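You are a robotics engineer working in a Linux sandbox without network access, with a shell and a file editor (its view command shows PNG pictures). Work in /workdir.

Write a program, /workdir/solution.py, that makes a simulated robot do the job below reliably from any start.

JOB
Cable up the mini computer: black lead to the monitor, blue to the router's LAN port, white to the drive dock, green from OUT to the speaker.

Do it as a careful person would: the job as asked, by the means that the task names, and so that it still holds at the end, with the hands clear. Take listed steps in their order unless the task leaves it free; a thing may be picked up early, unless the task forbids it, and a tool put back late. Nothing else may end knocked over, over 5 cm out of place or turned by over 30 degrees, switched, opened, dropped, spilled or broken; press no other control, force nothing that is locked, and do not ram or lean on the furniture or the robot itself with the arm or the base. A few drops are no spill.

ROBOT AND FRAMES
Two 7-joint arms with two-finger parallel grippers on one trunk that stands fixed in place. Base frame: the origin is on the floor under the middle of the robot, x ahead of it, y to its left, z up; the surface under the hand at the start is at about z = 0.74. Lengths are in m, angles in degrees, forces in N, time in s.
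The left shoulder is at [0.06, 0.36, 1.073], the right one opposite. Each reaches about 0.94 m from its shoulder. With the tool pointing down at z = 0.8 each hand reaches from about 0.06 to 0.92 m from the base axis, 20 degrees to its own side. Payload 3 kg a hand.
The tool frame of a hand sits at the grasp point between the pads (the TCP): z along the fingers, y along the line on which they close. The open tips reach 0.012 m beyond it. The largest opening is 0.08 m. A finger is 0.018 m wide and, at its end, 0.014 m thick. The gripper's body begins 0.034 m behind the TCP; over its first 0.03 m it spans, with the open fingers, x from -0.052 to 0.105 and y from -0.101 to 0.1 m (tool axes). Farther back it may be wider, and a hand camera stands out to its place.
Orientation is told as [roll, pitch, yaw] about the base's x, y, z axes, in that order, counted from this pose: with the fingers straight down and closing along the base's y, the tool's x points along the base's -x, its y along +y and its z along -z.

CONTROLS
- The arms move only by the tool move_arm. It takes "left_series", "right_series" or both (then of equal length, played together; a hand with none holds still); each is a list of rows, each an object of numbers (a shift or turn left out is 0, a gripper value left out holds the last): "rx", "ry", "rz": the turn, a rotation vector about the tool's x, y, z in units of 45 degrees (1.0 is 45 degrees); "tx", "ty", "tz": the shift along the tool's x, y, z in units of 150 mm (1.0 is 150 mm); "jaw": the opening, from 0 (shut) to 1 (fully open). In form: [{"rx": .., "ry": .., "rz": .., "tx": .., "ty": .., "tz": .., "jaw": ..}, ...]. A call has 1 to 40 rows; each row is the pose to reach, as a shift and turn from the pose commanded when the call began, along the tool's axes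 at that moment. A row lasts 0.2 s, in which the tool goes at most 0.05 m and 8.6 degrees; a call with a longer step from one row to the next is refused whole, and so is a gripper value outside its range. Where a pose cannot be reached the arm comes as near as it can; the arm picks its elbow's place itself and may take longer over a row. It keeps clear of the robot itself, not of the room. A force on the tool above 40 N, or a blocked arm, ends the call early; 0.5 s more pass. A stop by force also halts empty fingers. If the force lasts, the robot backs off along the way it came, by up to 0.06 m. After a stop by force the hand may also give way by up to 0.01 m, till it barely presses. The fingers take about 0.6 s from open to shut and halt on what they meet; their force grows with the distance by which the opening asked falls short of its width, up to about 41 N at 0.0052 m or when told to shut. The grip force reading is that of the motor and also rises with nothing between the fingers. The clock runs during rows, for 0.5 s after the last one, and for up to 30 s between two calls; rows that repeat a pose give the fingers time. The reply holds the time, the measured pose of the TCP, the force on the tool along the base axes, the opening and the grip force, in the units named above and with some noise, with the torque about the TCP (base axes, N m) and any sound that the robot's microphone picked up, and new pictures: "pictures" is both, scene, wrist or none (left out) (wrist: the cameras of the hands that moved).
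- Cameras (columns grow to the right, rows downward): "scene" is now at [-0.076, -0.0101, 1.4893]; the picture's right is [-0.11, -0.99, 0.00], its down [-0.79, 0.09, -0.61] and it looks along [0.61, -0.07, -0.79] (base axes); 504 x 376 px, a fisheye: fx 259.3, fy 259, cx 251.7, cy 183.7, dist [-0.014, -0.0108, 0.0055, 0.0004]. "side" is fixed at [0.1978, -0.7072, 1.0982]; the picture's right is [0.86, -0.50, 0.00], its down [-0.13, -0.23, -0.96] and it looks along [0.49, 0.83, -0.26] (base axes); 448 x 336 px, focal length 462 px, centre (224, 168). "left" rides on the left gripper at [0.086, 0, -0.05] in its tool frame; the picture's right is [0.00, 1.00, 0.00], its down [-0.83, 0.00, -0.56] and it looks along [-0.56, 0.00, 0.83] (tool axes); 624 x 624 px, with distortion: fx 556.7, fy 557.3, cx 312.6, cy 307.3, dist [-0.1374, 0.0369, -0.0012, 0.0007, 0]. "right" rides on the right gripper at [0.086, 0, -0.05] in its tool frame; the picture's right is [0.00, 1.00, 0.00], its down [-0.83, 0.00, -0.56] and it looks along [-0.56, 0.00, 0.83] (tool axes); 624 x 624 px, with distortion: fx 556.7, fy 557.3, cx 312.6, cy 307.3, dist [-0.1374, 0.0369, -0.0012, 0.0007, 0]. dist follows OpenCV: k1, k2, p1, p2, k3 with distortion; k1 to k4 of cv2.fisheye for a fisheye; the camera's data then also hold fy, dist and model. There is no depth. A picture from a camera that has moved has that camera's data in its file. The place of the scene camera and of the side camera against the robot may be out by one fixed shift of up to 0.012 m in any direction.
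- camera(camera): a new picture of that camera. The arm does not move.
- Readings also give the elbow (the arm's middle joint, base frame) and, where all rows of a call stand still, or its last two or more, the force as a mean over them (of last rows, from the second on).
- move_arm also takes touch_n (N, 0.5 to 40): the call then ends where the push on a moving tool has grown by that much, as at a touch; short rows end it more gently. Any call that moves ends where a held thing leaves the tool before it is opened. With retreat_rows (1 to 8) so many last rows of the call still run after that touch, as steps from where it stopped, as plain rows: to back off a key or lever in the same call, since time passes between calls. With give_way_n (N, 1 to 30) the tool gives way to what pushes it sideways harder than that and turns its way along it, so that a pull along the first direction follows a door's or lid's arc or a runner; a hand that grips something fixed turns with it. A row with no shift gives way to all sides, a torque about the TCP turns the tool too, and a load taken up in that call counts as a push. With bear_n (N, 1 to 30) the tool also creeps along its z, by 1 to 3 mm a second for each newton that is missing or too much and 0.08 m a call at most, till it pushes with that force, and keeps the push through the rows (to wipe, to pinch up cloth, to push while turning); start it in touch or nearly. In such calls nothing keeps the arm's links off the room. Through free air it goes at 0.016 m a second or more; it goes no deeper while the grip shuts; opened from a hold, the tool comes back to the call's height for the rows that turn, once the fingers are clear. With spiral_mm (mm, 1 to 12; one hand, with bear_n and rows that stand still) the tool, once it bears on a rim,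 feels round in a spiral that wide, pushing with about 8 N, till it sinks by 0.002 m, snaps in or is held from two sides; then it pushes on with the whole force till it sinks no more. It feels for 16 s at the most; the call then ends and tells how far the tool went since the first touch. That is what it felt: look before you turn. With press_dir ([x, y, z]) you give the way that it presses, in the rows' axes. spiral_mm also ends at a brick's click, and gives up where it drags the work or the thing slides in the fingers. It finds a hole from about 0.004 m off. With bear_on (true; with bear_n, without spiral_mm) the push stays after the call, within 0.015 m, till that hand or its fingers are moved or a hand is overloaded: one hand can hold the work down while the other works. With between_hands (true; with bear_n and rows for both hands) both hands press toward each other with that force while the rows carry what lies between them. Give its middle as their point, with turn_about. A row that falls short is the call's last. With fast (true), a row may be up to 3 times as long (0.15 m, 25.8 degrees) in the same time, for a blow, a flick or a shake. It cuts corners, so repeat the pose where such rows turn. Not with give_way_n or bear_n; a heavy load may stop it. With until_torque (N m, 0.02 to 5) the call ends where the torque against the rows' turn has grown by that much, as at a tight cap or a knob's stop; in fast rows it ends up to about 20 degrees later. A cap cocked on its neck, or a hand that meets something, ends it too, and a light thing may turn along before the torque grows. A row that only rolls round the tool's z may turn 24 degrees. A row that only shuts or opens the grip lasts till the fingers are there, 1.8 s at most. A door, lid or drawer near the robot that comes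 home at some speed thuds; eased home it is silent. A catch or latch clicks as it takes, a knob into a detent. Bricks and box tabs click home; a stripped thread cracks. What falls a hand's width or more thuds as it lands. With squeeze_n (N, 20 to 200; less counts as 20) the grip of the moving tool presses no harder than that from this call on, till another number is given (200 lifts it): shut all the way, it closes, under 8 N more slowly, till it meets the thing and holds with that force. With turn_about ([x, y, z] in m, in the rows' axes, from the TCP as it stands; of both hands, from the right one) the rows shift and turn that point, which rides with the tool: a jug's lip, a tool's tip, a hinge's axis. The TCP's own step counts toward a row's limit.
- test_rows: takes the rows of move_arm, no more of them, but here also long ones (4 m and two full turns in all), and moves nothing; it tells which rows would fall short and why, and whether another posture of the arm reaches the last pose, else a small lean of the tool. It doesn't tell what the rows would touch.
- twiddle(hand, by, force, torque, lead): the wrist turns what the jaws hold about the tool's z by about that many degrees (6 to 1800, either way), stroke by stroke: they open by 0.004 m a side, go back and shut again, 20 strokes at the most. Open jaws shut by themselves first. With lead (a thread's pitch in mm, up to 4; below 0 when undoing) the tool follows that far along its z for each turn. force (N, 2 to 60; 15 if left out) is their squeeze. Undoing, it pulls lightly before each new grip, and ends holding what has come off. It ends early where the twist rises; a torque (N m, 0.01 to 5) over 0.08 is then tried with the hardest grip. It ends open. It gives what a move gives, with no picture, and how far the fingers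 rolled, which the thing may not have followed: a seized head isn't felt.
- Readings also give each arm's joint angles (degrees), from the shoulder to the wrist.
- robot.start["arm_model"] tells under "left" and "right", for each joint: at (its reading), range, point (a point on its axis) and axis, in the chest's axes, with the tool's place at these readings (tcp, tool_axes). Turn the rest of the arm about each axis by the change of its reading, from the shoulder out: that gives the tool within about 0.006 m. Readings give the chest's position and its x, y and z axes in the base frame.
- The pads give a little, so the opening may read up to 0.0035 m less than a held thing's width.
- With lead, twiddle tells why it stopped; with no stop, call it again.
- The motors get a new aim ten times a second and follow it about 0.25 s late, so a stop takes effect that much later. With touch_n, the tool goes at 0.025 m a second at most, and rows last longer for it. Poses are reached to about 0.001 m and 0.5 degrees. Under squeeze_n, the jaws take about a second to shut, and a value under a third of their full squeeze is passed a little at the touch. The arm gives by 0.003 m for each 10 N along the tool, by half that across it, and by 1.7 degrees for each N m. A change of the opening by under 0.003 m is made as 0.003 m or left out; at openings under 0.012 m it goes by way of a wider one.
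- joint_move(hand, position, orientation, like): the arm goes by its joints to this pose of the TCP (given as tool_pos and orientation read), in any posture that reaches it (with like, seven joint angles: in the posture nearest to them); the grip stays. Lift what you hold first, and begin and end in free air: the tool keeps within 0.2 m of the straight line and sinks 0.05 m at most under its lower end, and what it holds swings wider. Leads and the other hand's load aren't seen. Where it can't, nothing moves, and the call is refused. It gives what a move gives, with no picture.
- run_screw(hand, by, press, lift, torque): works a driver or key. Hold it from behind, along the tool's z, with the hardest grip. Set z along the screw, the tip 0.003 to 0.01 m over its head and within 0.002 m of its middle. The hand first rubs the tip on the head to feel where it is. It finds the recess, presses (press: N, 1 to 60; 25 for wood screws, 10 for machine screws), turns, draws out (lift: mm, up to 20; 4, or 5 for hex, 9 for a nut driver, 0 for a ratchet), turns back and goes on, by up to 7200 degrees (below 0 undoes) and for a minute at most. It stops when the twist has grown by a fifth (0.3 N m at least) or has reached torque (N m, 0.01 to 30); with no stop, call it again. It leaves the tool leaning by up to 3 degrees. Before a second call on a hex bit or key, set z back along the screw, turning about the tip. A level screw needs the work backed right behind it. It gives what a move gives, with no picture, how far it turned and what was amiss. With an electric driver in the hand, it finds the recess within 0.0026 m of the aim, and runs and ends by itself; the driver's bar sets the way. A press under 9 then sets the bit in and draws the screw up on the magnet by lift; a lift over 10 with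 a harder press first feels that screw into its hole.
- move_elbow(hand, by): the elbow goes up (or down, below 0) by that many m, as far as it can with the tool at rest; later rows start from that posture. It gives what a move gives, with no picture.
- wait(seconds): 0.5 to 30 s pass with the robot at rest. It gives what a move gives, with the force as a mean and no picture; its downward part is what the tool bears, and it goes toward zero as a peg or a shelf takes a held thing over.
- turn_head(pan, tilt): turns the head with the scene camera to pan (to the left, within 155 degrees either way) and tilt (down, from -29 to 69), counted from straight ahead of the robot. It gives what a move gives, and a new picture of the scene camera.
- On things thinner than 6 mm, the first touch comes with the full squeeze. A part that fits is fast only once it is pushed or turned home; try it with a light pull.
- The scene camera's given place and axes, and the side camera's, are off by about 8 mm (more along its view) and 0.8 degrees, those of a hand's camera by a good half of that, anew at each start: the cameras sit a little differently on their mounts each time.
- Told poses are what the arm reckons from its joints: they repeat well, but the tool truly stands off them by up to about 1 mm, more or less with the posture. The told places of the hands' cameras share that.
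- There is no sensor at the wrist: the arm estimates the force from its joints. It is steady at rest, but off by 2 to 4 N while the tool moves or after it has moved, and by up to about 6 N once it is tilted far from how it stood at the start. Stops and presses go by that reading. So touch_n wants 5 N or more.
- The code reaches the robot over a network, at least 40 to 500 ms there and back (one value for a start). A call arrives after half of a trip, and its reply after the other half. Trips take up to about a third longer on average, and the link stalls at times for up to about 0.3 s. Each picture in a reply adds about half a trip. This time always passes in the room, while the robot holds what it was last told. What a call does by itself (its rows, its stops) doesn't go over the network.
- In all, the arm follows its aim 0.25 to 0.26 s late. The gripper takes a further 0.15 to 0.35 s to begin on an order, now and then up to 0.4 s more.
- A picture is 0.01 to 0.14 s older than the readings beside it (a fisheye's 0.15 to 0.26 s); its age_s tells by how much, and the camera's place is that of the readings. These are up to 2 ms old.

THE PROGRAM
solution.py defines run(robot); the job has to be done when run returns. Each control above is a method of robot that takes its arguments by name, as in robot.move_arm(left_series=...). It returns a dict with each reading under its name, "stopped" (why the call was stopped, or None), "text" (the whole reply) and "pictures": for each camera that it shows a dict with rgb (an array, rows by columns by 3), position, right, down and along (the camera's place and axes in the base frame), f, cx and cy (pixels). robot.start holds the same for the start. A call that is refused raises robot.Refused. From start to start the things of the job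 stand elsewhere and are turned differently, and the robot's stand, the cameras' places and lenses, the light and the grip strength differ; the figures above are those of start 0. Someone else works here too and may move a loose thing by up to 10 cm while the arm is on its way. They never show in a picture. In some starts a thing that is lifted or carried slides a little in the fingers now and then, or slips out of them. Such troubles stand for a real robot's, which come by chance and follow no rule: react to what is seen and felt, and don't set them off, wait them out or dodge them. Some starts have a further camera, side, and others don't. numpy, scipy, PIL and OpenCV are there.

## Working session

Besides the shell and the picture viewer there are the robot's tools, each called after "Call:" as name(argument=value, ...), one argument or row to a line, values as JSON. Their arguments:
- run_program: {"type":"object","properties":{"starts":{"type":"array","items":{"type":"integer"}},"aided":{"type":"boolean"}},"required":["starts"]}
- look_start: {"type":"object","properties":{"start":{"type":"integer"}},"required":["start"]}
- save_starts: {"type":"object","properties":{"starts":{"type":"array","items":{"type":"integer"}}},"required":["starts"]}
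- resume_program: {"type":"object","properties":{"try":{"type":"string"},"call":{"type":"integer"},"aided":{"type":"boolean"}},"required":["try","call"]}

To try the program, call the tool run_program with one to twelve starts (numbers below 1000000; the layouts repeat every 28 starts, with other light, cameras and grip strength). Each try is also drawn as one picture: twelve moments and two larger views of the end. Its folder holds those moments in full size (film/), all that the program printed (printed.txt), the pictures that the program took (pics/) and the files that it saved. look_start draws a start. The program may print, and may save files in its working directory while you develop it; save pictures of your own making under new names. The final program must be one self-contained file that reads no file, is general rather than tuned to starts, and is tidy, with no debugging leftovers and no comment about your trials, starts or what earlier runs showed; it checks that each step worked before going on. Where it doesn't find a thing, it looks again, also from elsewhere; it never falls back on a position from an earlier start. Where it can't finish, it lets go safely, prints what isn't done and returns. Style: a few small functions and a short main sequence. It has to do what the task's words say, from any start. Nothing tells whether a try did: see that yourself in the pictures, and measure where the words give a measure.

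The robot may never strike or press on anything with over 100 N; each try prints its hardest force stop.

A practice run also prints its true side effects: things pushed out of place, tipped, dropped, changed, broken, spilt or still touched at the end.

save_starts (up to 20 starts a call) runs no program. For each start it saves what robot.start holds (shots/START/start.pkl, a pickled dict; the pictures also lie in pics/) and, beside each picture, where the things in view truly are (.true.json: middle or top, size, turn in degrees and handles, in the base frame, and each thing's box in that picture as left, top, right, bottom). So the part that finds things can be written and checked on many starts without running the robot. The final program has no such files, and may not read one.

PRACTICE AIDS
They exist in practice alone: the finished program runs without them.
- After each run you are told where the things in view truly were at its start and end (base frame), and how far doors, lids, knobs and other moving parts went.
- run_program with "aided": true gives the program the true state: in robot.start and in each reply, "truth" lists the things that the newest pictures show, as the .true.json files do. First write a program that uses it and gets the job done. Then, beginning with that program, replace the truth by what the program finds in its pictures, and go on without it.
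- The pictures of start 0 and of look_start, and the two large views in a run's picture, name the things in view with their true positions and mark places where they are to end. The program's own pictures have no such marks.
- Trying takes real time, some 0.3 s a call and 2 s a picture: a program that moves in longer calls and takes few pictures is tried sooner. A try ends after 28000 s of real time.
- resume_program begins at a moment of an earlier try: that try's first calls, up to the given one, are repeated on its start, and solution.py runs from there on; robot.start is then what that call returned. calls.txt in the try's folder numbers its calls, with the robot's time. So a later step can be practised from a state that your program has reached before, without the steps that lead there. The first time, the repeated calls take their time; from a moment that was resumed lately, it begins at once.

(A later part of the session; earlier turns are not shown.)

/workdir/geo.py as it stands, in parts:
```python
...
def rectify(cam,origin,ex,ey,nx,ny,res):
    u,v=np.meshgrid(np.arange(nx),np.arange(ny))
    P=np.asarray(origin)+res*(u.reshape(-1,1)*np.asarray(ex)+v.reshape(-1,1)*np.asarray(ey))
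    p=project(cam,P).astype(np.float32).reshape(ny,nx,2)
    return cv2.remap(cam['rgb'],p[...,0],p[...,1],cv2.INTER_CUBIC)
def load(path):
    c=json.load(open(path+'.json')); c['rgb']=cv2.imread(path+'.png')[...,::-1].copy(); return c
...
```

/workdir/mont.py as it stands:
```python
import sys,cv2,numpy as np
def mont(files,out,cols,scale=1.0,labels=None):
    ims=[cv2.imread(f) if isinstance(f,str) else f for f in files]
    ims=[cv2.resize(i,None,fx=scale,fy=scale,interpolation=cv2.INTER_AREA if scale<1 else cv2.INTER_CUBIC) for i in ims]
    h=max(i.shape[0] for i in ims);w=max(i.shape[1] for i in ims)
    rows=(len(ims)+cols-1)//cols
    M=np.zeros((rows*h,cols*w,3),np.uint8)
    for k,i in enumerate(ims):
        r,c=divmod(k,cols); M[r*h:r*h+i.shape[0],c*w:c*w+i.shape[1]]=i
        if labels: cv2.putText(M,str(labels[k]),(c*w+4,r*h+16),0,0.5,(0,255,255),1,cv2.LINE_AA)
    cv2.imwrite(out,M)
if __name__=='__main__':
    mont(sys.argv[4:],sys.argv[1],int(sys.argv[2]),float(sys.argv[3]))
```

View /workdir/v/a.png

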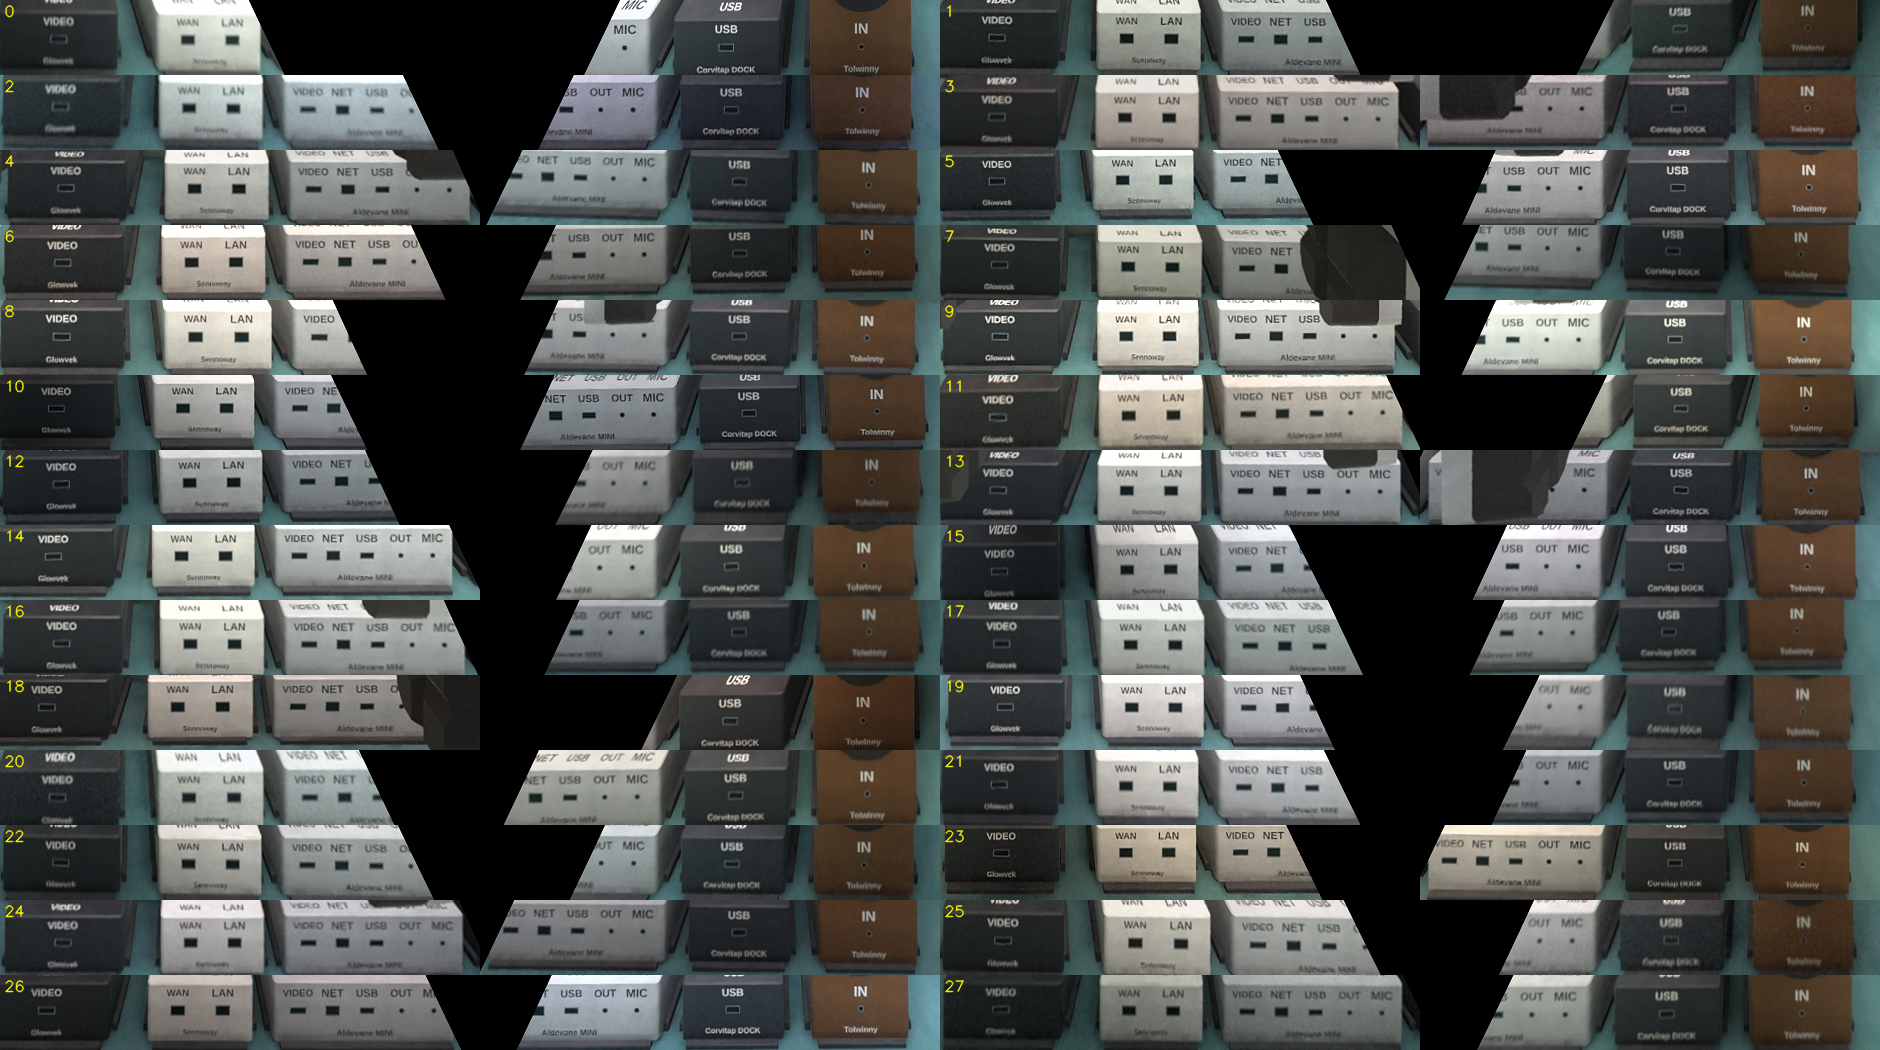

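```bash
cd /workdir; cat > lib0.py <<'E'
import numpy as np, cv2, json
from scipy.spatial.transform import Rotation as Rot
R0=np.diag([-1.,1.,-1.])
def rpy(r,p,y): return Rot.from_euler('xyz',[r,p,y],degrees=True).as_matrix()@R0
def ori(yaw,tilt,roll=0): return rpy(roll,-tilt,yaw)
class Bot:
    def __init__(s,robot):
        s.r=robot; s.last=robot.start
    def pose(s,h):
        return np.array(s.last[h+'_tool_pos']), rpy(*s.last[h+'_orientation'])
    def rows(s,h,way,step=0.04,turn=7.5,jaw=None,hold=0):
        p0,Q0=s.pose(h); p,Q=p0,Q0; rows=[]
        for w in way:
            p1=np.array(w[0],float); Q1=w[1] if w[1] is not None else Q
            rv=Rot.from_matrix(Q.T@Q1).as_rotvec()
            n=int(max(1,np.ceil(np.linalg.norm(p1-p)/step),np.ceil(np.degrees(np.linalg.norm(rv))/turn)))
            for k in range(1,n+1):
                pk=p+(p1-p)*k/n; Qk=Q@Rot.from_rotvec(rv*k/n).as_matrix()
                t=Q0.T@(pk-p0)/0.15; r=Rot.from_matrix(Q0.T@Qk).as_rotvec(degrees=True)/45
                d=dict(zip(('tx','ty','tz','rx','ry','rz'),map(float,[*t,*r])))
                if jaw is not None: d['jaw']=jaw/0.08
                rows.append(d)
            p,Q=p1,Q1
        return rows+[rows[-1]]*hold
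    def go(s,h,way,step=0.04,turn=7.5,jaw=None,hold=0,**kw):
        s.last=s.r.move_arm(**{h+'_series':s.rows(h,way,step,turn,jaw,hold)},**kw)
        L=s.last
        p,Q=s.pose(h)
        print(f"t={L['t']:.1f}",h,L[h+'_tool_pos'],L[h+'_orientation'],'err',np.round((p-way[-1][0])*1000,1),'F',L[h+'_contact_force'],'gap',L[h+'_finger_gap'],L[h+'_gripper_force'],L['stopped'])
        return L
    def cam(s,c):
        return s.r.camera(camera=c)['pictures'][c]
def board_truth(robot):
    T=robot.start['truth']
    if isinstance(T,dict): T=T['things']
    P={}
    for t in T:
        if 'plug' in t['name']: P.setdefault(t['name'],[]).append(np.array(t['centre']))
    L=np.mean(P['black plug']+P['blue plug'],0);Rr=np.mean(P['white plug']+P['green plug'],0)
    o=(L+Rr)/2; o[2]=0
    yaw=np.arctan2((L-Rr)[1],(L-Rr)[0])-np.pi/2
    Q=Rot.from_euler('z',yaw).as_matrix()
    return (lambda x,y,z: o+Q@np.array([x,y,z])), np.degrees(yaw)
E
cat > e1.py <<'E'
def run(robot):
    b=Bot(robot)
    B,yaw=board_truth(robot)
    print(B(0,0,0),yaw)
    b.go('right',[([0.55,-0.12,1.0],ori(0,0))],jaw=0.02)
    L=b.go('left',[([0.55,0.22,1.07],ori(-90,56))],pictures='wrist')
    print(L['text'])
    b.go('right',[([0.55,-0.12,1.0],ori(90,0))]); b.cam('left')
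    b.go('right',[([0.55,-0.12,1.0],ori(0,0))]); 
    b.go('right',[([0.55,-0.12,1.0],ori(-90,0))]); b.cam('left')
    b.go('right',[([0.55,-0.12,1.0],ori(0,0))]); 
    b.go('right',[([0.5,-0.35,1.05],ori(0,0))],jaw=0.08); 
    b.go('left',[(B(0,0.1,0.95),ori(yaw,20))],pictures='wrist')
    for y in (0.312,0.16,0.04,-0.04):
        b.go('left',[(B(0.06,y,0.83),ori(yaw,20))],pictures='wrist')
    b.go('left',[(B(0.07,0,0.785),ori(yaw,20))],pictures='wrist')
    b.go('left',[(B(0.0,0,0.86),ori(yaw,20))])
    b.go('left',[(B(0.0,0.1,0.84),ori(yaw-90,20))],pictures='wrist')
    b.go('left',[(B(-0.01,-0.06,0.82),ori(yaw-90,20))],pictures='wrist')
    b.go('left',[(B(-0.01,-0.06,0.9),ori(yaw-90,20))])
    b.go('left',[([0.5,0.35,1.0],ori(0,0))])
    b.go('right',[(B(0.0,-0.1,0.9),ori(yaw+90,20))])
    b.go('right',[(B(0.0,-0.1,0.84),ori(yaw+90,20))],pictures='wrist')
    b.go('right',[(B(-0.01,0.06,0.82),ori(yaw+90,20))],pictures='wrist')
    b.go('right',[(B(-0.01,0.06,0.9),ori(yaw+90,20))])
E
cat lib0.py e1.py > solution.py
```

```text
(no output)
```

Call:
run_program(
  starts=[0],
  aided=true,
)

```text
start 0: the program ran to its end; ended at 49 s after 24 calls; force stops 0; side effects: none; picture: runs/004_start0/film.png
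truly, at the start (base frame, m): black lead middle [0.673, 0.22, 0.749]; black plug middle [0.689, 0.075, 0.752], turned 178.0 degrees; black plug middle [0.647, 0.076, 0.752], turned 178.0 degrees; blue lead middle [0.597, 0.222, 0.749]; blue plug middle [0.613, 0.075, 0.753], turned 178.0 degrees; blue plug middle [0.571, 0.077, 0.753], turned 178.0 degrees; white lead middle [0.582, -0.227, 0.748]; white plug middle [0.608, -0.084, 0.751], turned -2.0 degrees; white plug middle [0.566, -0.082, 0.751], turned -2.0 degrees; green lead middle [0.658, -0.23, 0.748]; green plug middle [0.684, -0.084, 0.751], turned -2.0 degrees; green plug middle [0.642, -0.082, 0.751], turned -2.0 degrees; speaker middle [0.786, -0.304, 0.821], turned -92.0 degrees; drive dock middle [0.79, -0.174, 0.807], turned -92.0 degrees; small monitor middle [0.805, 0.303, 0.837], turned -92.0 degrees; door lever middle [0.389, 0.572, 1.021], turned to -0.0 degrees (shut 0.0, open 40.0)
truly, at the end (base frame, m): black lead middle [0.673, 0.22, 0.749]; black plug middle [0.689, 0.075, 0.752], turned 178.0 degrees; black plug middle [0.647, 0.076, 0.752], turned 178.0 degrees; blue lead middle [0.597, 0.222, 0.749]; blue plug middle [0.613, 0.075, 0.753], turned 178.0 degrees; blue plug middle [0.571, 0.077, 0.753], turned 178.0 degrees; white lead middle [0.582, -0.227, 0.748]; white plug middle [0.608, -0.084, 0.751], turned -2.0 degrees; white plug middle [0.566, -0.082, 0.751], turned -2.0 degrees; green lead middle [0.658, -0.23, 0.748]; green plug middle [0.684, -0.084, 0.751], turned -2.0 degrees; green plug middle [0.642, -0.082, 0.751], turned -2.0 degrees; teal job board middle [0.708, -0.006, 0.766], turned -92.0 degrees; mini computer middle [0.795, -0.009, 0.777], turned -92.0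 degrees; router middle [0.801, 0.153, 0.816], turned -92.0 degrees; door lever middle [0.389, 0.572, 1.021], turned to -0.0 degrees (shut 0.0, open 40.0)
truly, parts that move: door lever turns from 0 (shut) to 40 (open) degrees: -0 at the start, -0 to -0 on the way, -0 at the end
he tool's z of: [80.0, -240.0]
chest position: [0.0001, 0.0001, 1.073]
chest axes: [[1.0, 0.0, -0.0001], [0.0, 1.0, -0.0001], [0.0001, 0.0001, 1.0]]
head pan, tilt: [-6.5, 52.3]
t=8.4 right [0.5501, -0.1199, 1.0005] [0.0, 0.1, 90.6] err [0.1 0.1 0.5] F [1.3, -0.7, 1.6] gap 0.0194 0.2 None
t=11.7 right [0.55, -0.1202, 0.9997] [0.4, -0.2, -0.7] err [ 0.  -0.2 -0.3] F [0.4, -1.0, -1.1] gap 0.0194 0.1 None
t=14.6 right [0.5503, -0.1199, 0.9997] [-0.4, -0.2, -89.7] err [ 0.3  0.1 -0.3] F [0.6, 0.3, 0.4] gap 0.0194 0.0 None
t=17.7 right [0.5505, -0.1198, 1.0] [0.1, -0.2, 0.0] err [0.5 0.2 0. ] F [-0.6, -1.4, -1.1] gap 0.0194 0.2 None
t=20.4 right [0.4992, -0.3502, 1.0509] [0.0, 0.1, -0.2] err [-0.8 -0.2  0.9] F [1.2, 0.1, 0.0] gap 0.0799 0.1 None
t=23.7 left [0.6305, 0.0963, 0.9501] [0.0, -19.9, -2.1] err [-0.1 -0.   0.1] F [0.9, -0.2, 0.2] gap 0.0799 0.1 None
t=25.7 left [0.6965, 0.3061, 0.8295] [-0.1, -20.0, -1.8] err [-0.8 -0.2 -0.5] F [0.5, -0.9, -0.9] gap 0.0799 0.1 None
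t=27.0 left [0.6928, 0.155, 0.8302] [0.1, -20.0, -1.6] err [0.3 0.6 0.2] F [0.1, -0.8, -0.3] gap 0.0799 0.1 None
t=28.4 left [0.6888, 0.0345, 0.8303] [0.1, -20.0, -1.6] err [0.1 0.  0.3] F [-0.5, 0.7, -0.7] gap 0.0799 0.0 None
t=29.6 left [0.6864, -0.0457, 0.83] [0.0, -20.0, -2.0] err [ 0.2 -0.2  0. ] F [-0.8, 0.9, -2.0] gap 0.0799 0.1 None
t=30.8 left [0.6969, -0.0062, 0.7853] [-0.2, -20.0, -2.0] err [-0.6 -0.4  0.3] F [0.4, -0.1, -1.2] gap 0.0799 0.2 None
t=32.0 left [0.6276, -0.0034, 0.8589] [-0.2, -20.0, -1.5] err [ 0.1  0.2 -1.1] F [0.4, -0.6, -1.4] gap 0.0799 0.2 None
t=35.1 left [0.6305, 0.0955, 0.8413] [0.3, -20.0, -91.9] err [-0.1 -0.8  1.3] F [0.3, -0.2, -0.2] gap 0.0799 0.1 None
t=36.7 left [0.6161, -0.0626, 0.8189] [-0.4, -19.8, -91.5] err [ 0.5  0.7 -1.1] F [1.2, 0.7, -0.9] gap 0.0799 0.1 None
t=37.9 left [0.6152, -0.0633, 0.8995] [0.4, -20.1, -92.1] err [-0.4 -0.  -0.5] F [0.0, -1.3, -1.3] gap 0.0799 0.0 None
t=41.1 left [0.5006, 0.3502, 1.0021] [0.0, 0.4, 0.0] err [0.6 0.2 2.1] F [-0.6, 0.2, -1.2] gap 0.0799 0.0 None
t=45.0 right [0.6224, -0.1045, 0.9001] [-0.1, -20.2, 88.2] err [-2.  -0.9  0.1] F [2.1, 0.7, 0.4] gap 0.0799 0.0 None
t=46.1 right [0.6249, -0.104, 0.8403] [0.1, -19.6, 88.3] err [ 0.5 -0.4  0.3] F [1.4, 0.3, 1.3] gap 0.0799 0.1 None
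t=47.7 right [0.6195, 0.0566, 0.8201] [0.1, -20.0, 88.3] err [ 0.1 -0.1  0.1] F [0.0, 1.0, 2.1] gap 0.0799 0.0 None
t=49.5 right [0.6191, 0.0579, 0.8996] [0.0, -20.2, 88.3] err [-0.3  1.2 -0.4] F [0.6, -0.1, 0.5] gap 0.0799 0.1 None
```

```bash
cd /workdir; ls runs/004_start0 runs/004_start0/pics; head -40 runs/004_start0/printed.txt; python3 mont.py v/a.png 3 1 $(ls runs/004_start0/pics/*.png | grep -v 000_ | head -6);  python3 mont.py v/b.png 3 1 $(ls runs/004_start0/pics/*.png | grep -v 000_ | tail -n +7)
```

```text
runs/004_start0:
calls.txt
film
film.png
pics
printed.txt
solution.py

runs/004_start0/pics:
000_left.json
000_left.png
000_right.json
000_right.png
000_scene.json
000_scene.png
000_side.json
000_side.png
002_left.json
002_left.png
005_left.json
005_left.png
009_left.json
009_left.png
013_left.json
013_left.png
015_left.json
015_left.png
016_left.json
016_left.png
017_left.json
017_left.png
018_left.json
018_left.png
020_left.json
020_left.png
022_left.json
022_left.png
024_left.json
024_left.png
029_right.json
029_right.png
030_right.json
030_right.png
[ 0.6275   -0.003625  0.      ] -1.8039951162005452
t=1.9 right [0.55, -0.1197, 1.0002] [-0.1, 0.0, -0.2] err [0.  0.3 0.2] F [1.9, -1.9, 1.5] gap 0.0194 0.1 None
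t=5.2 left [0.55, 0.22, 1.0692] [0.0, -56.1, -89.9] err [ 0.   0.  -0.8] F [-0.8, -0.3, 0.8] gap 0.0799 0.1 None
t: 5.2
left_tool_pos: [0.55, 0.22, 1.0692]
left_orientation: [0.0, -56.1, -89.9]
left_contact_force: [-0.8, -0.3, 0.8]
left_torque: [0.0, -0.29, -0.18]
left_finger_gap: 0.0799
left_gripper_force: 0.1
left_joint angles: [10.5, -3.9, -11.0, 131.6, 61.2, 69.9, -122.6]
left_elbow: [0.1211, 0.365, 1.394]
right_tool_pos: [0.5501, -0.1199, 1.0001]
right_orientation: [-0.1, 0.0, -0.2]
right_contact_force: [1.6, -0.4, 0.3]
right_torque: [0.07, 0.18, -0.04]
right_finger_gap: 0.0194
right_gripper_force: 0.1
right_joint angles: [14.8, 4.4, 11.4, 124.2, -1.3, 51.5, 27.2]
right_elbow: [0.1572, -0.3168, 1.382]
left joints allow a turn about the tool's z of: [80.0, -240.0]
chest position: [0.0001, 0.0001, 1.073]
chest axes: [[1.0, 0.0, -0.0001], [0.0, 1.0, -0.0001], [0.0001, 0.0001, 1.0]]
head pan, tilt: [-6.5, 52.3]
t=8.4 right [0.5501, -0.1199, 1.0005] [0.0, 0.1, 90.6] err [0.1 0.1 0.5] F [1.3, -0.7, 1.6] gap 0.0194 0.2 None
t=11.7 right [0.55, -0.1202, 0.9997] [0.4, -0.2, -0.7] err [ 0.  -0.2 -0.3] F [0.4, -1.0, -1.1] gap 0.0194 0.1 None
t=14.6 right [0.5503, -0.1199, 0.9997] [-0.4, -0.2, -89.7] err [ 0.3  0.1 -0.3] F [0.6, 0.3, 0.4] gap 0.0194 0.0 None
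t=17.7 right [0.5505, -0.1198, 1.0] [0.1, -0.2, 0.0] err [0.5 0.2 0. ] F [-0.6, -1.4, -1.1] gap 0.0194 0.2 None
t=20.4 right [0.4992, -0.3502, 1.0509] [0.0, 0.1, -0.2] err [-0.8 -0.2  0.9] F [1.2, 0.1, 0.0] gap 0.0799 0.1 None
t=23.7 left [0.6305, 0.0963, 0.9501] [0.0, -19.9, -2.1] err [-0.1 -0.   0.1] F [0.9, -0.2, 0.2] gap 0.0799 0.1 None
t=25.7 left [0.6965, 0.3061, 0.8295] [-0.1, -20.0, -1.8] err [-0.8 -0.2 -0.5] F [0.5, -0.9, -0.9] gap 0.0799 0.1 None
t=27.0 left [0.6928, 0.155, 0.8302] [0.1, -20.0, -1.6] err [0.3 0.6 0.2] F [0.1, -0.8, -0.3] gap 0.0799 0.1 None
t=28.4 left [0.6888, 0.0345, 0.8303] [0.1, -20.0, -1.6] err [0.1 0.  0.3] F [-0.5, 0.7, -0.7] gap 0.0799 0.0 None
t=29.6 left [0.6864, -0.0457, 0.83] [0.0, -20.0, -2.0] err [ 0.2 -0.2  0. ] F [-0.8, 0.9, -2.0] gap 0.0799 0.1 None
t=30.8 left [0.6969, -0.0062, 0.7853] [-0.2, -20.0, -2.0] err [-0.6 -0.4  0.3] F [0.4, -0.1, -1.2] gap 0.0799 0.2 None
t=32.0 left [0.6276, -0.0034, 0.8589] [-0.2, -20.0, -1.5] err [ 0.1  0.2 -1.1] F [0.4, -0.6, -1.4] gap 0.0799 0.2 None
t=35.1 left [0.6305, 0.0955, 0.8413] [0.3, -20.0, -91.9] err [-0.1 -0.8  1.3] F [0.3, -0.2, -0.2] gap 0.0799 0.1 None
t=36.7 left [0.6161, -0.0626, 0.8189] [-0.4, -19.8, -91.5] err [ 0.5  0.7 -1.1] F [1.2, 0.7, -0.9] gap 0.0799 0.1 None
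t=37.9 left [0.6152, -0.0633, 0.8995] [0.4, -20.1, -92.1] err [-0.4 -0.  -0.5] F [0.0, -1.3, -1.3] gap 0.0799 0.0 None
t=41.1 left [0.5006, 0.3502, 1.0021] [0.0, 0.4, 0.0] err [0.6 0.2 2.1] F [-0.6, 0.2, -1.2] gap 0.0799 0.0 None
```

View /workdir/v/a.png

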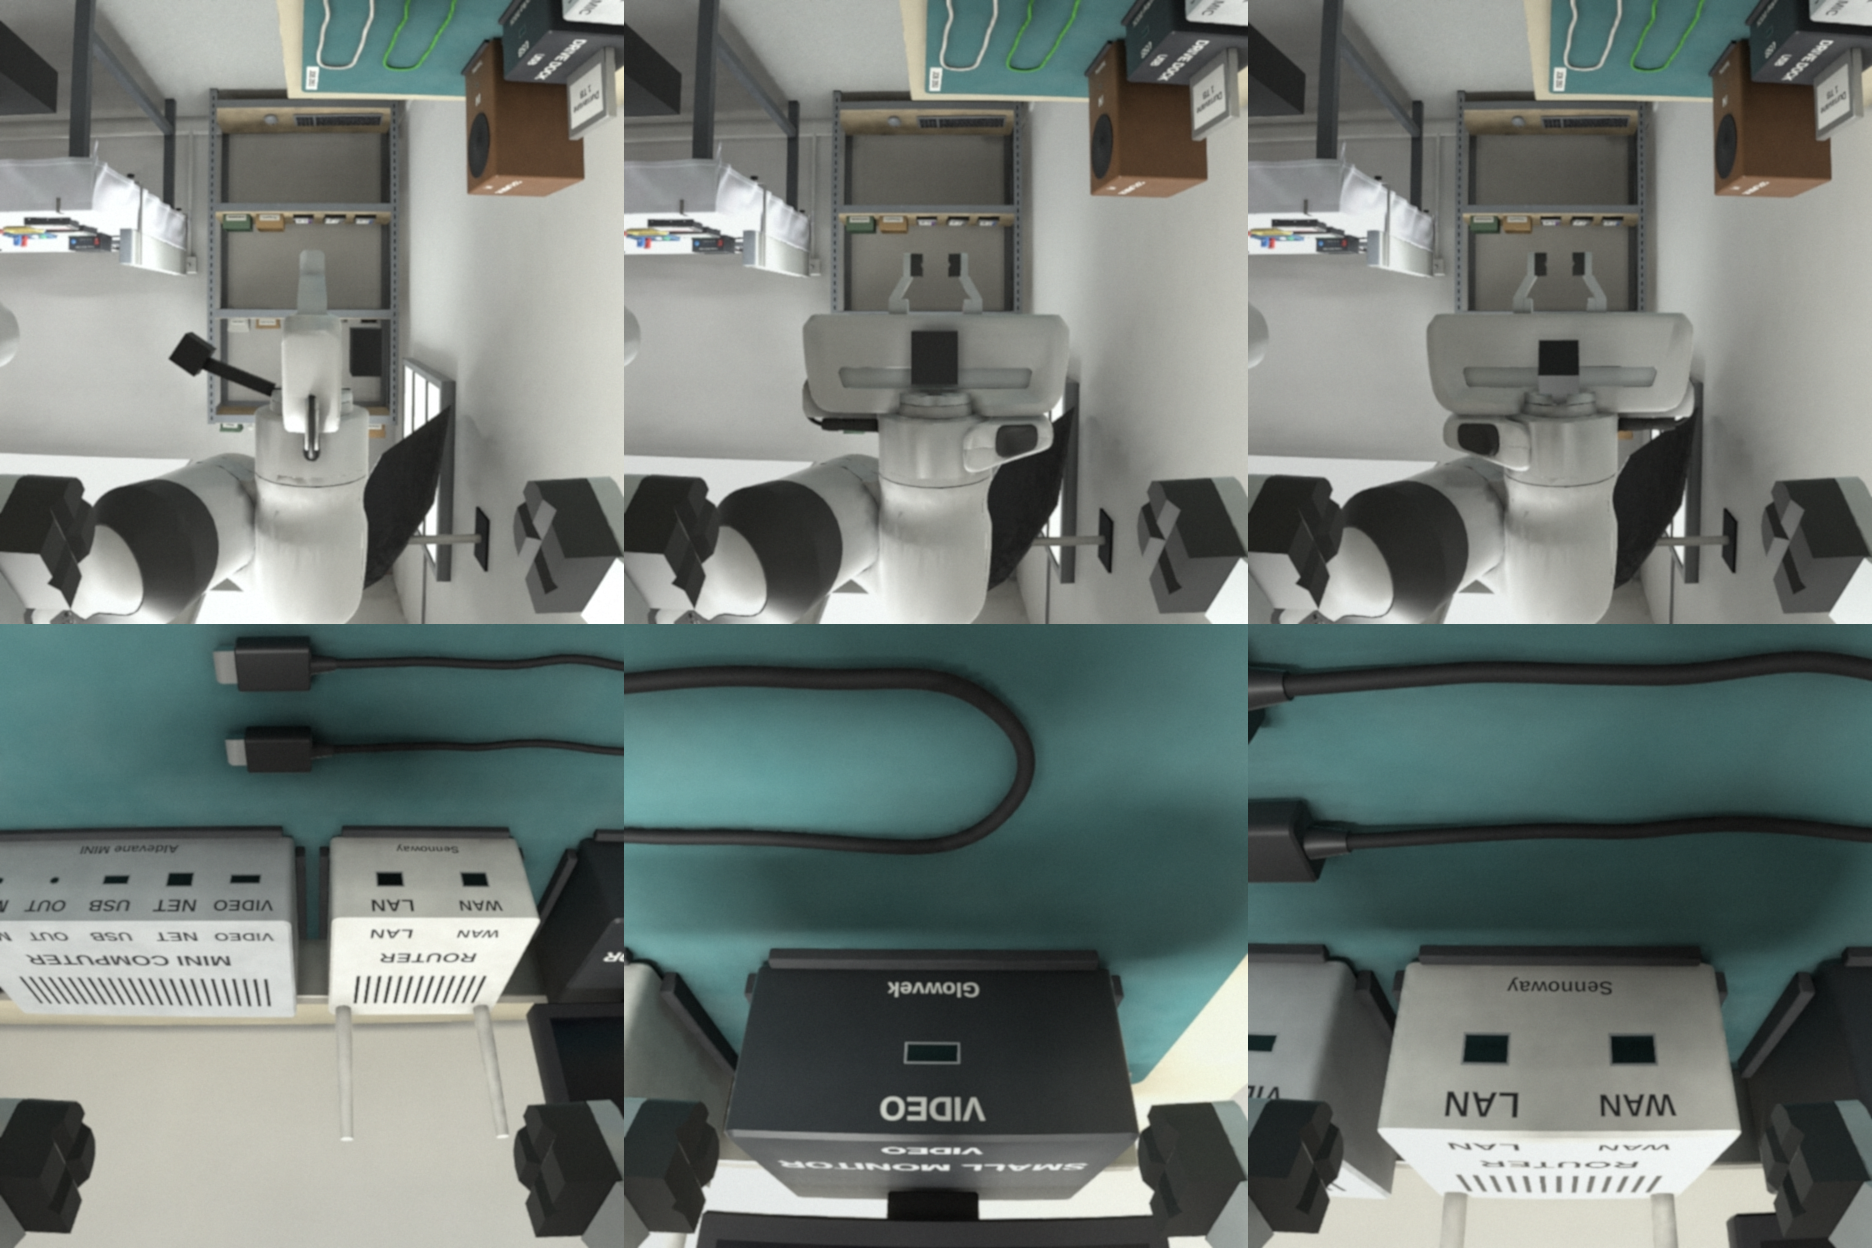

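View /workdir/v/b.png

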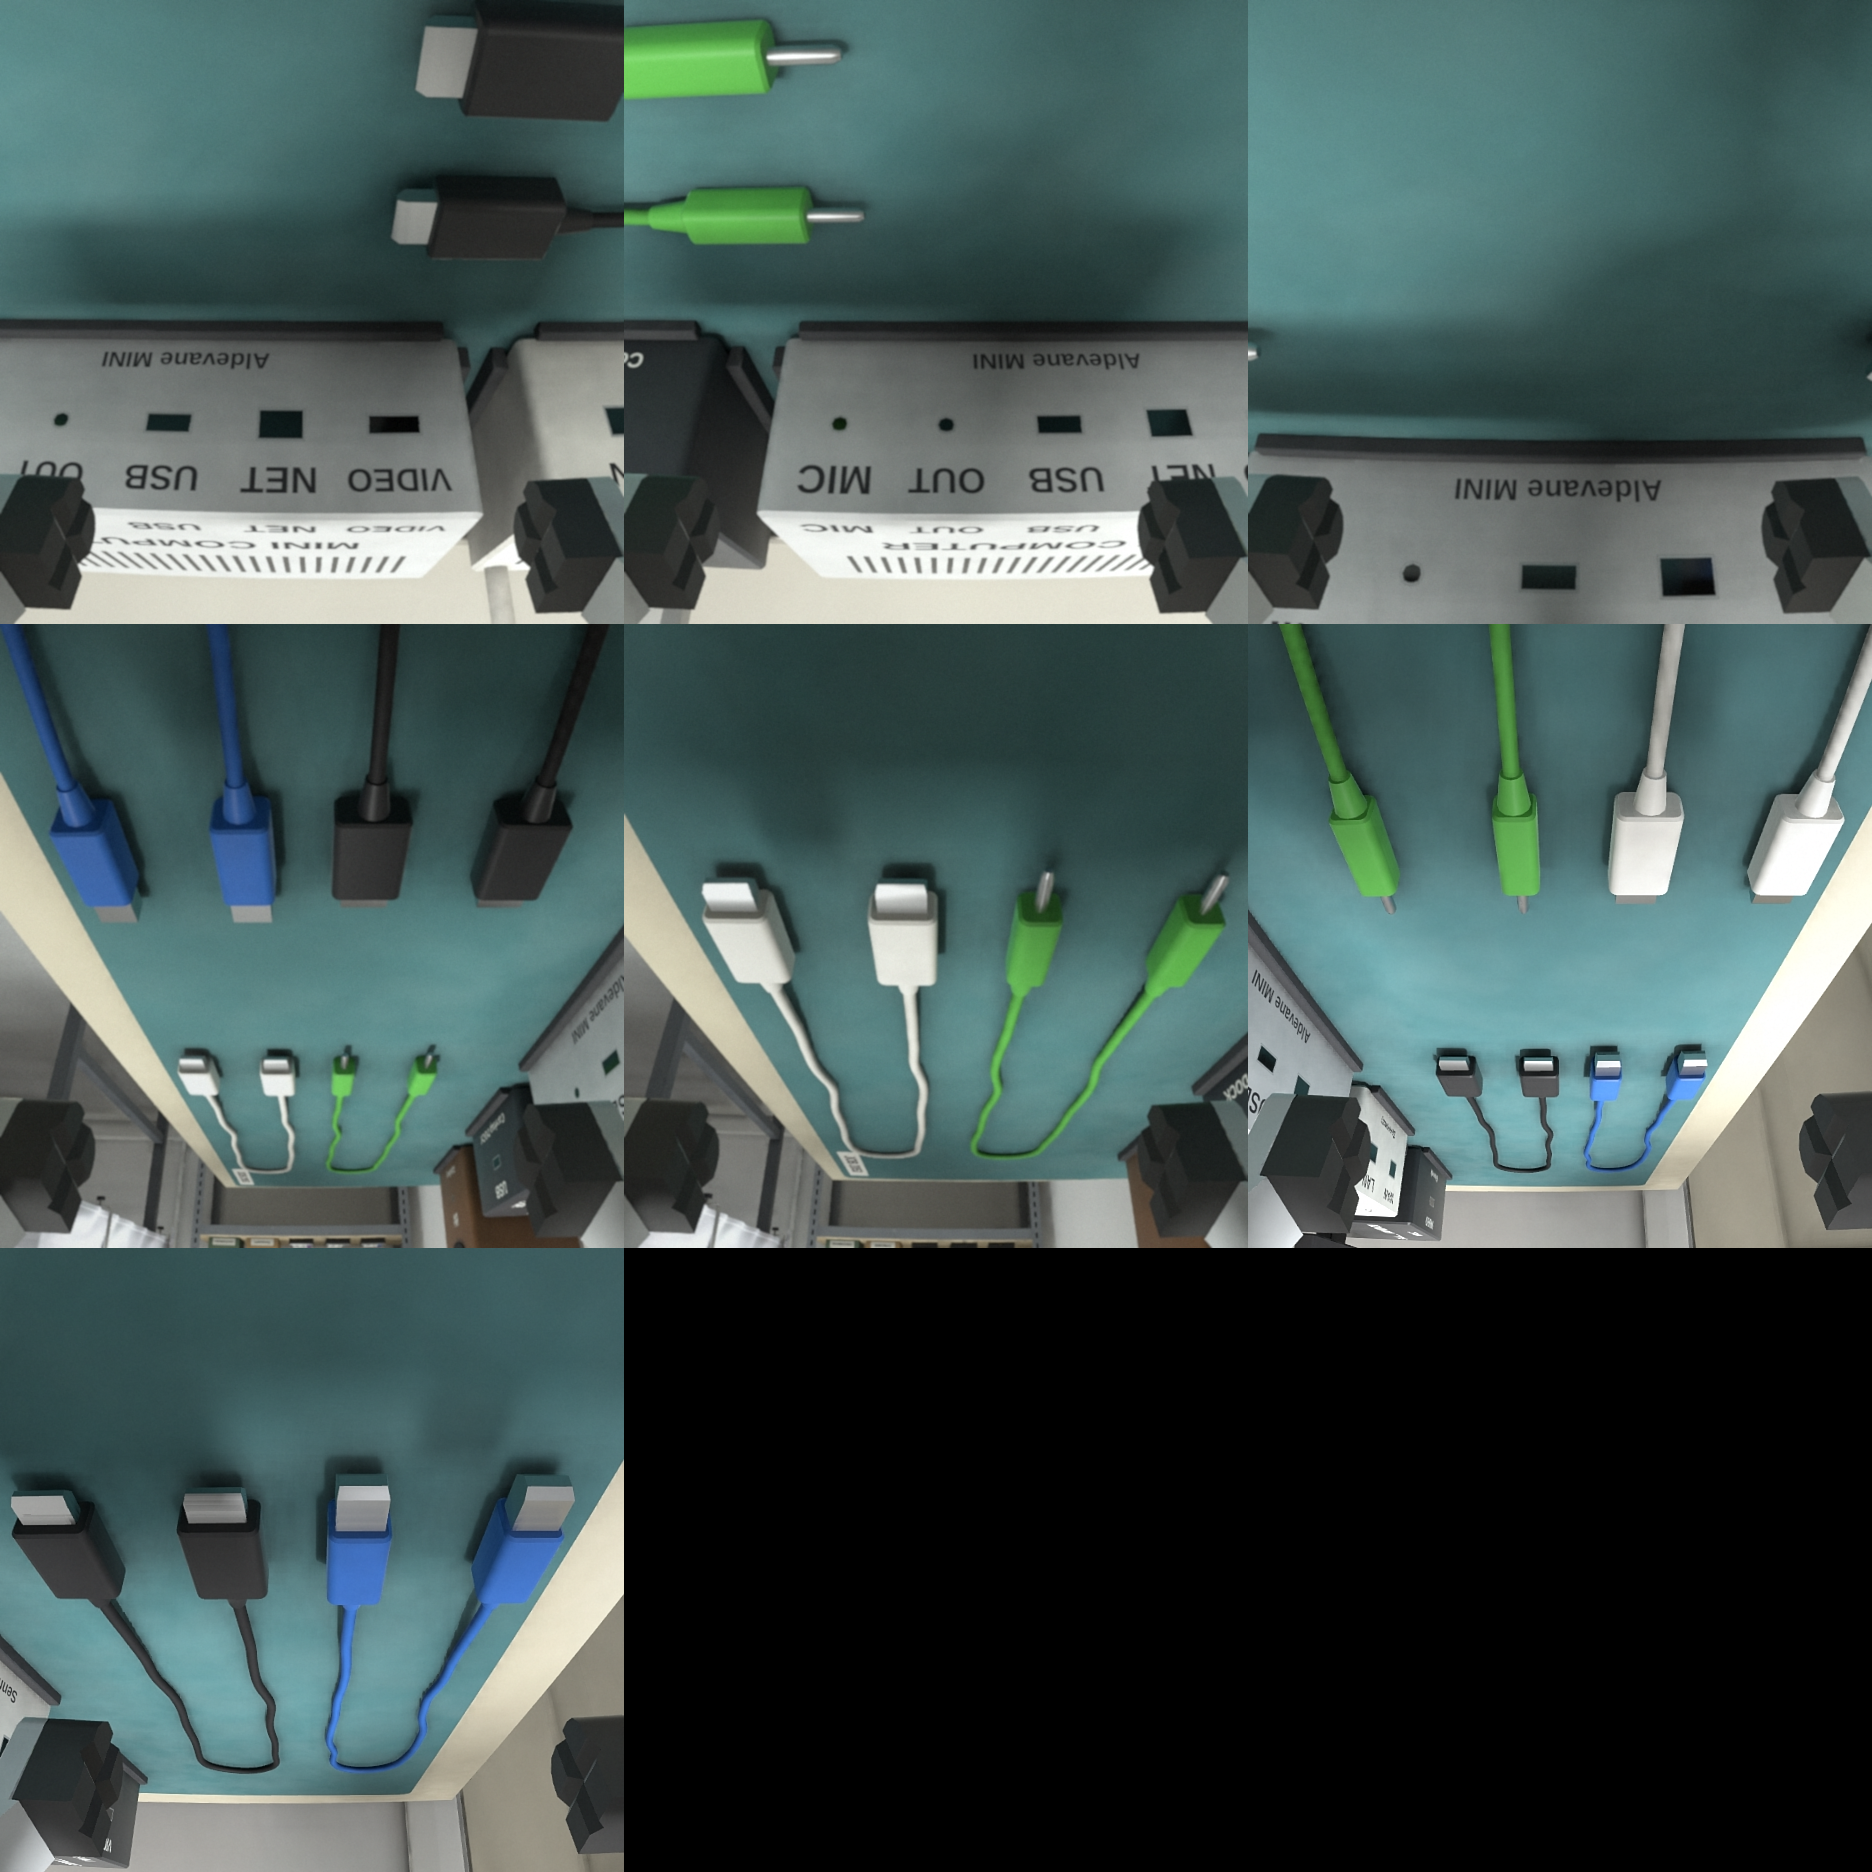

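```bash
cd /workdir; cat > t2.py <<'E'
from geo import *
from mont import mont
ims=[]
for f,p in (('002',[0.5501, -0.1199, 1.0001]),('005',[0.5501, -0.1199, 1.0005])):
    c=load(f'runs/004_start0/pics/{f}_left')
    res=0.00025
    im=rectify(c,np.array(p)+[-0.12,0,0.13],[1,0,0],[0,0,-1],960,640,res)[...,::-1].copy()
    for k in range(-12,13):
        x=int((0.12+k*0.01)/res); cv2.line(im,(x,0),(x,640),(0,255,255) if k==0 else (0,140,0),1); cv2.putText(im,str(k*10),(x+1,630),0,0.35,(0,0,255),1)
    for k in range(-3,14):
        y=int((0.13-k*0.01)/res); cv2.line(im,(0,y),(960,y),(0,255,255) if k==0 else (0,140,0),1); cv2.putText(im,str(k*10),(1,y-2),0,0.35,(0,0,255),1)
    ims.append(im)
mont(ims,'v/a.png',2,1)
a=cv2.imread('runs/004_start0/pics/030_right.png')[440:624]
b=cv2.imread('runs/004_start0/pics/002_left.png')[440:624]
c=cv2.resize(cv2.imread('runs/004_start0/pics/005_left.png')[240:320,240:380],None,fx=2.3,fy=2.3,interpolation=cv2.INTER_CUBIC)
g=lambda i:(255*(i/255.)**0.5).astype(np.uint8)
mont([g(b[:,:160]),g(b[:,-160:]),g(c)[:,60:260]],'v/b.png',3,3)
E
python3 t2.py
```

```text
(no output)
```

View /workdir/v/a.png

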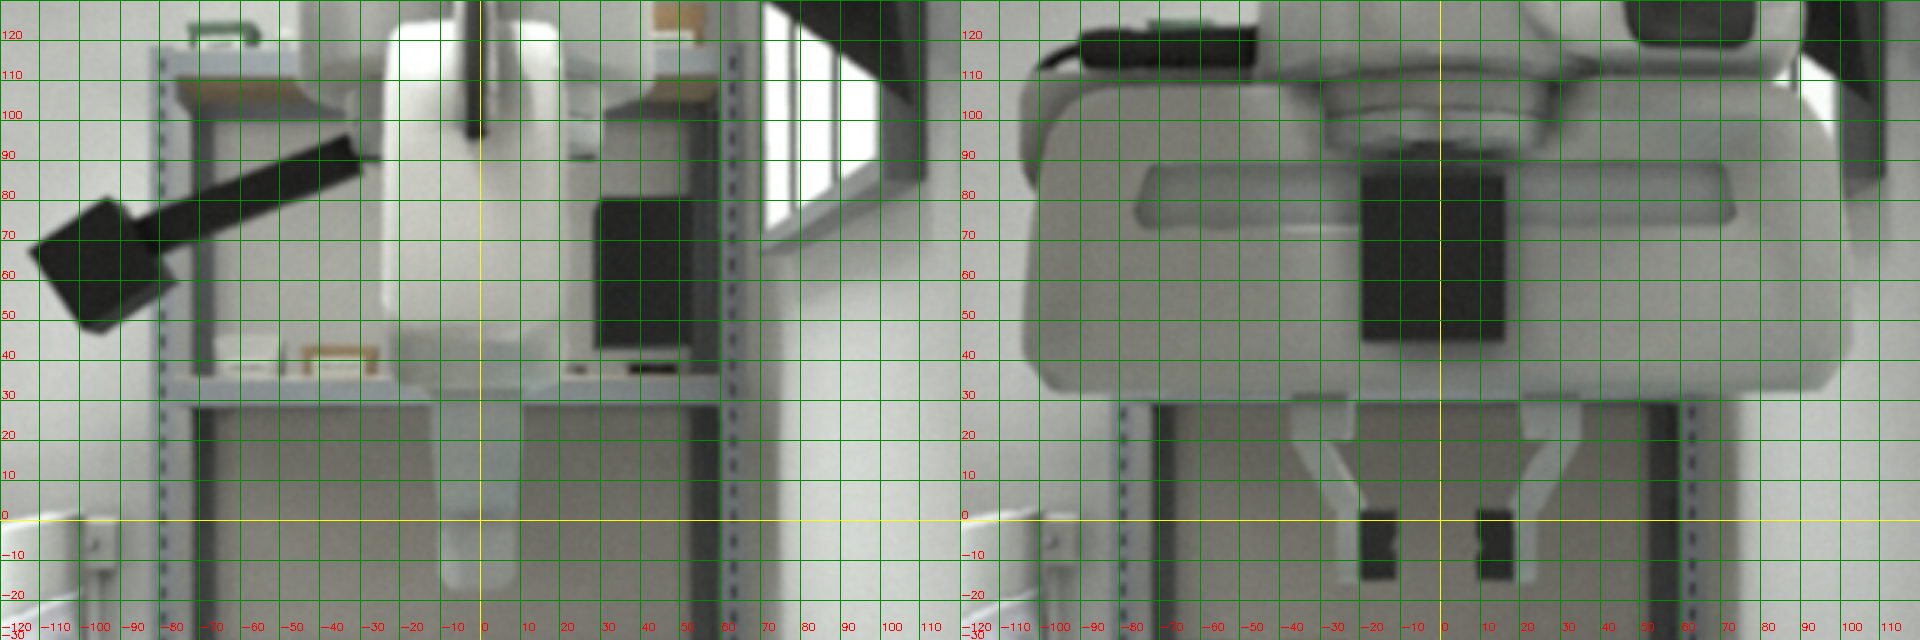

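View /workdir/v/b.png

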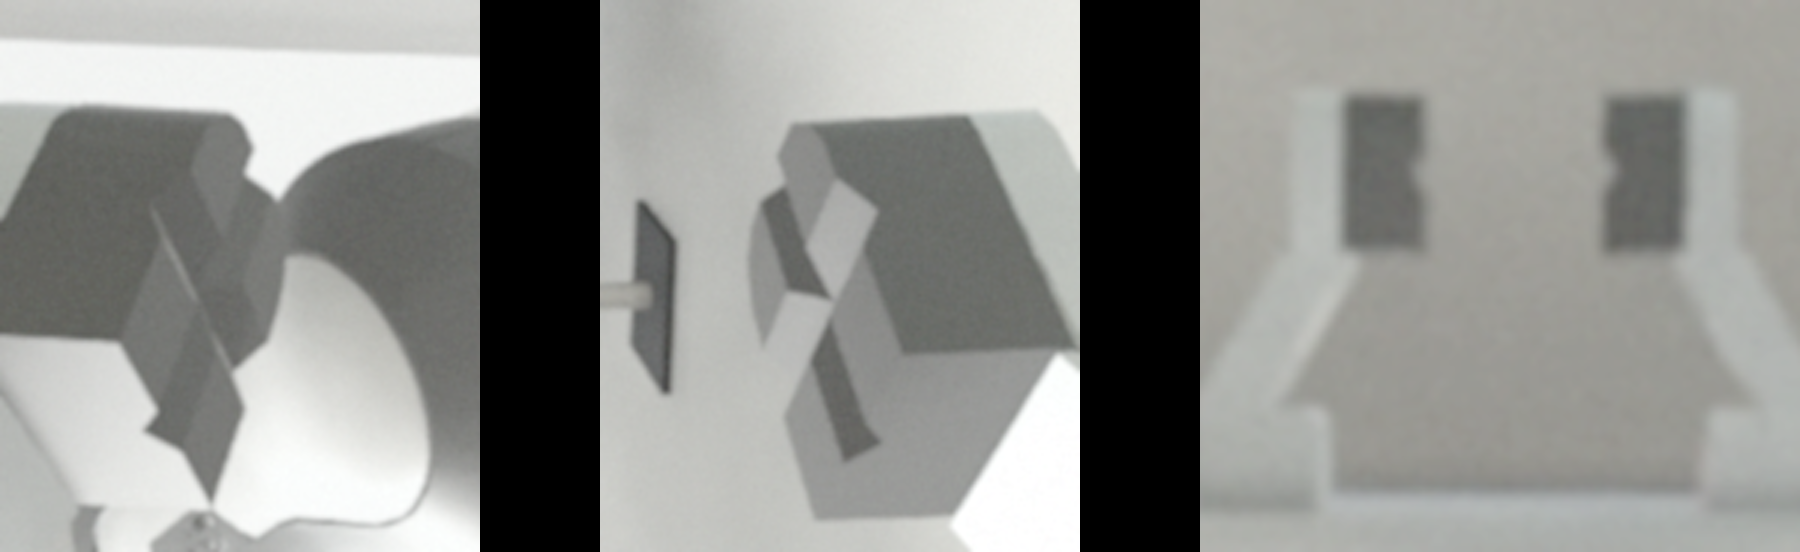

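```bash
cd /workdir; cat > e2.py <<'E'
def run(robot):
    b=Bot(robot)
    B,yaw=board_truth(robot)
    print(B(0,0,0),yaw)
    def view(h,target,dist,yw,tilt,roll=0):
        Q=ori(yaw+yw,tilt,roll)
        cam=np.array(target)-dist*(Q@[-0.56,0,0.83])
        p=cam-Q@[0.086,0,-0.05]
        b.go(h,[(p,Q)],hold=2,pictures='wrist')
    for h,o,sg,ys in (('left','right',1,(0.312,0.14,0.05)),('right','left',-1,(-0.295,-0.165,-0.02))):
        b.go(o,[([0.45,-0.4*sg,1.1],ori(0,0))])
        b.go(h,[(B(0.0,0.15*sg,1.0),ori(yaw,0))])
        b.go(h,[(B(0.0,0.15*sg,1.0),ori(yaw,56))],pictures='wrist')
        b.go(h,[(B(0.0,0.15*sg,1.0),ori(yaw,56))],jaw=0.04,hold=4,pictures='wrist')
        b.go(h,[(B(0.0,0.15*sg,1.0),ori(yaw,56))],jaw=0.015,hold=4,pictures='wrist')
        b.go(h,[(B(0.0,0.15*sg,1.0),ori(yaw,15))],jaw=0.08)
        for y in ys:
            b.go(h,[(B(0.07,y,0.82),ori(yaw,30))],hold=2,pictures='wrist')
            b.go(h,[(B(0.06,y,0.83),ori(yaw,15))],hold=2,pictures='wrist')
            b.go(h,[(B(0.0,y,0.83),ori(yaw,30))],hold=2,pictures='wrist')
        T=B(0.118,0.08*sg,0.776)
        for dist,yw,tilt,roll in ((0.25,0,20,0),(0.25,35,20,0),(0.25,-35,20,0),(0.3,0,0,0),(0.3,0,35,0),(0.27,0,15,20),(0.27,0,15,-20),(0.36,0,15,0)):
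            view(h,T,dist,yw,tilt,roll)
        b.go(h,[(B(0.04,0.08*sg,0.87),ori(yaw,-10))],hold=2,pictures='wrist')
        b.go(h,[(B(0.0,0.04*sg,0.87),ori(yaw-90*sg,-20))],hold=2,pictures='wrist')
        b.go(h,[(B(0.0,0.15*sg,1.0),ori(yaw,0))])
E
cat lib0.py e2.py > solution.py
```

```text
(no output)
```

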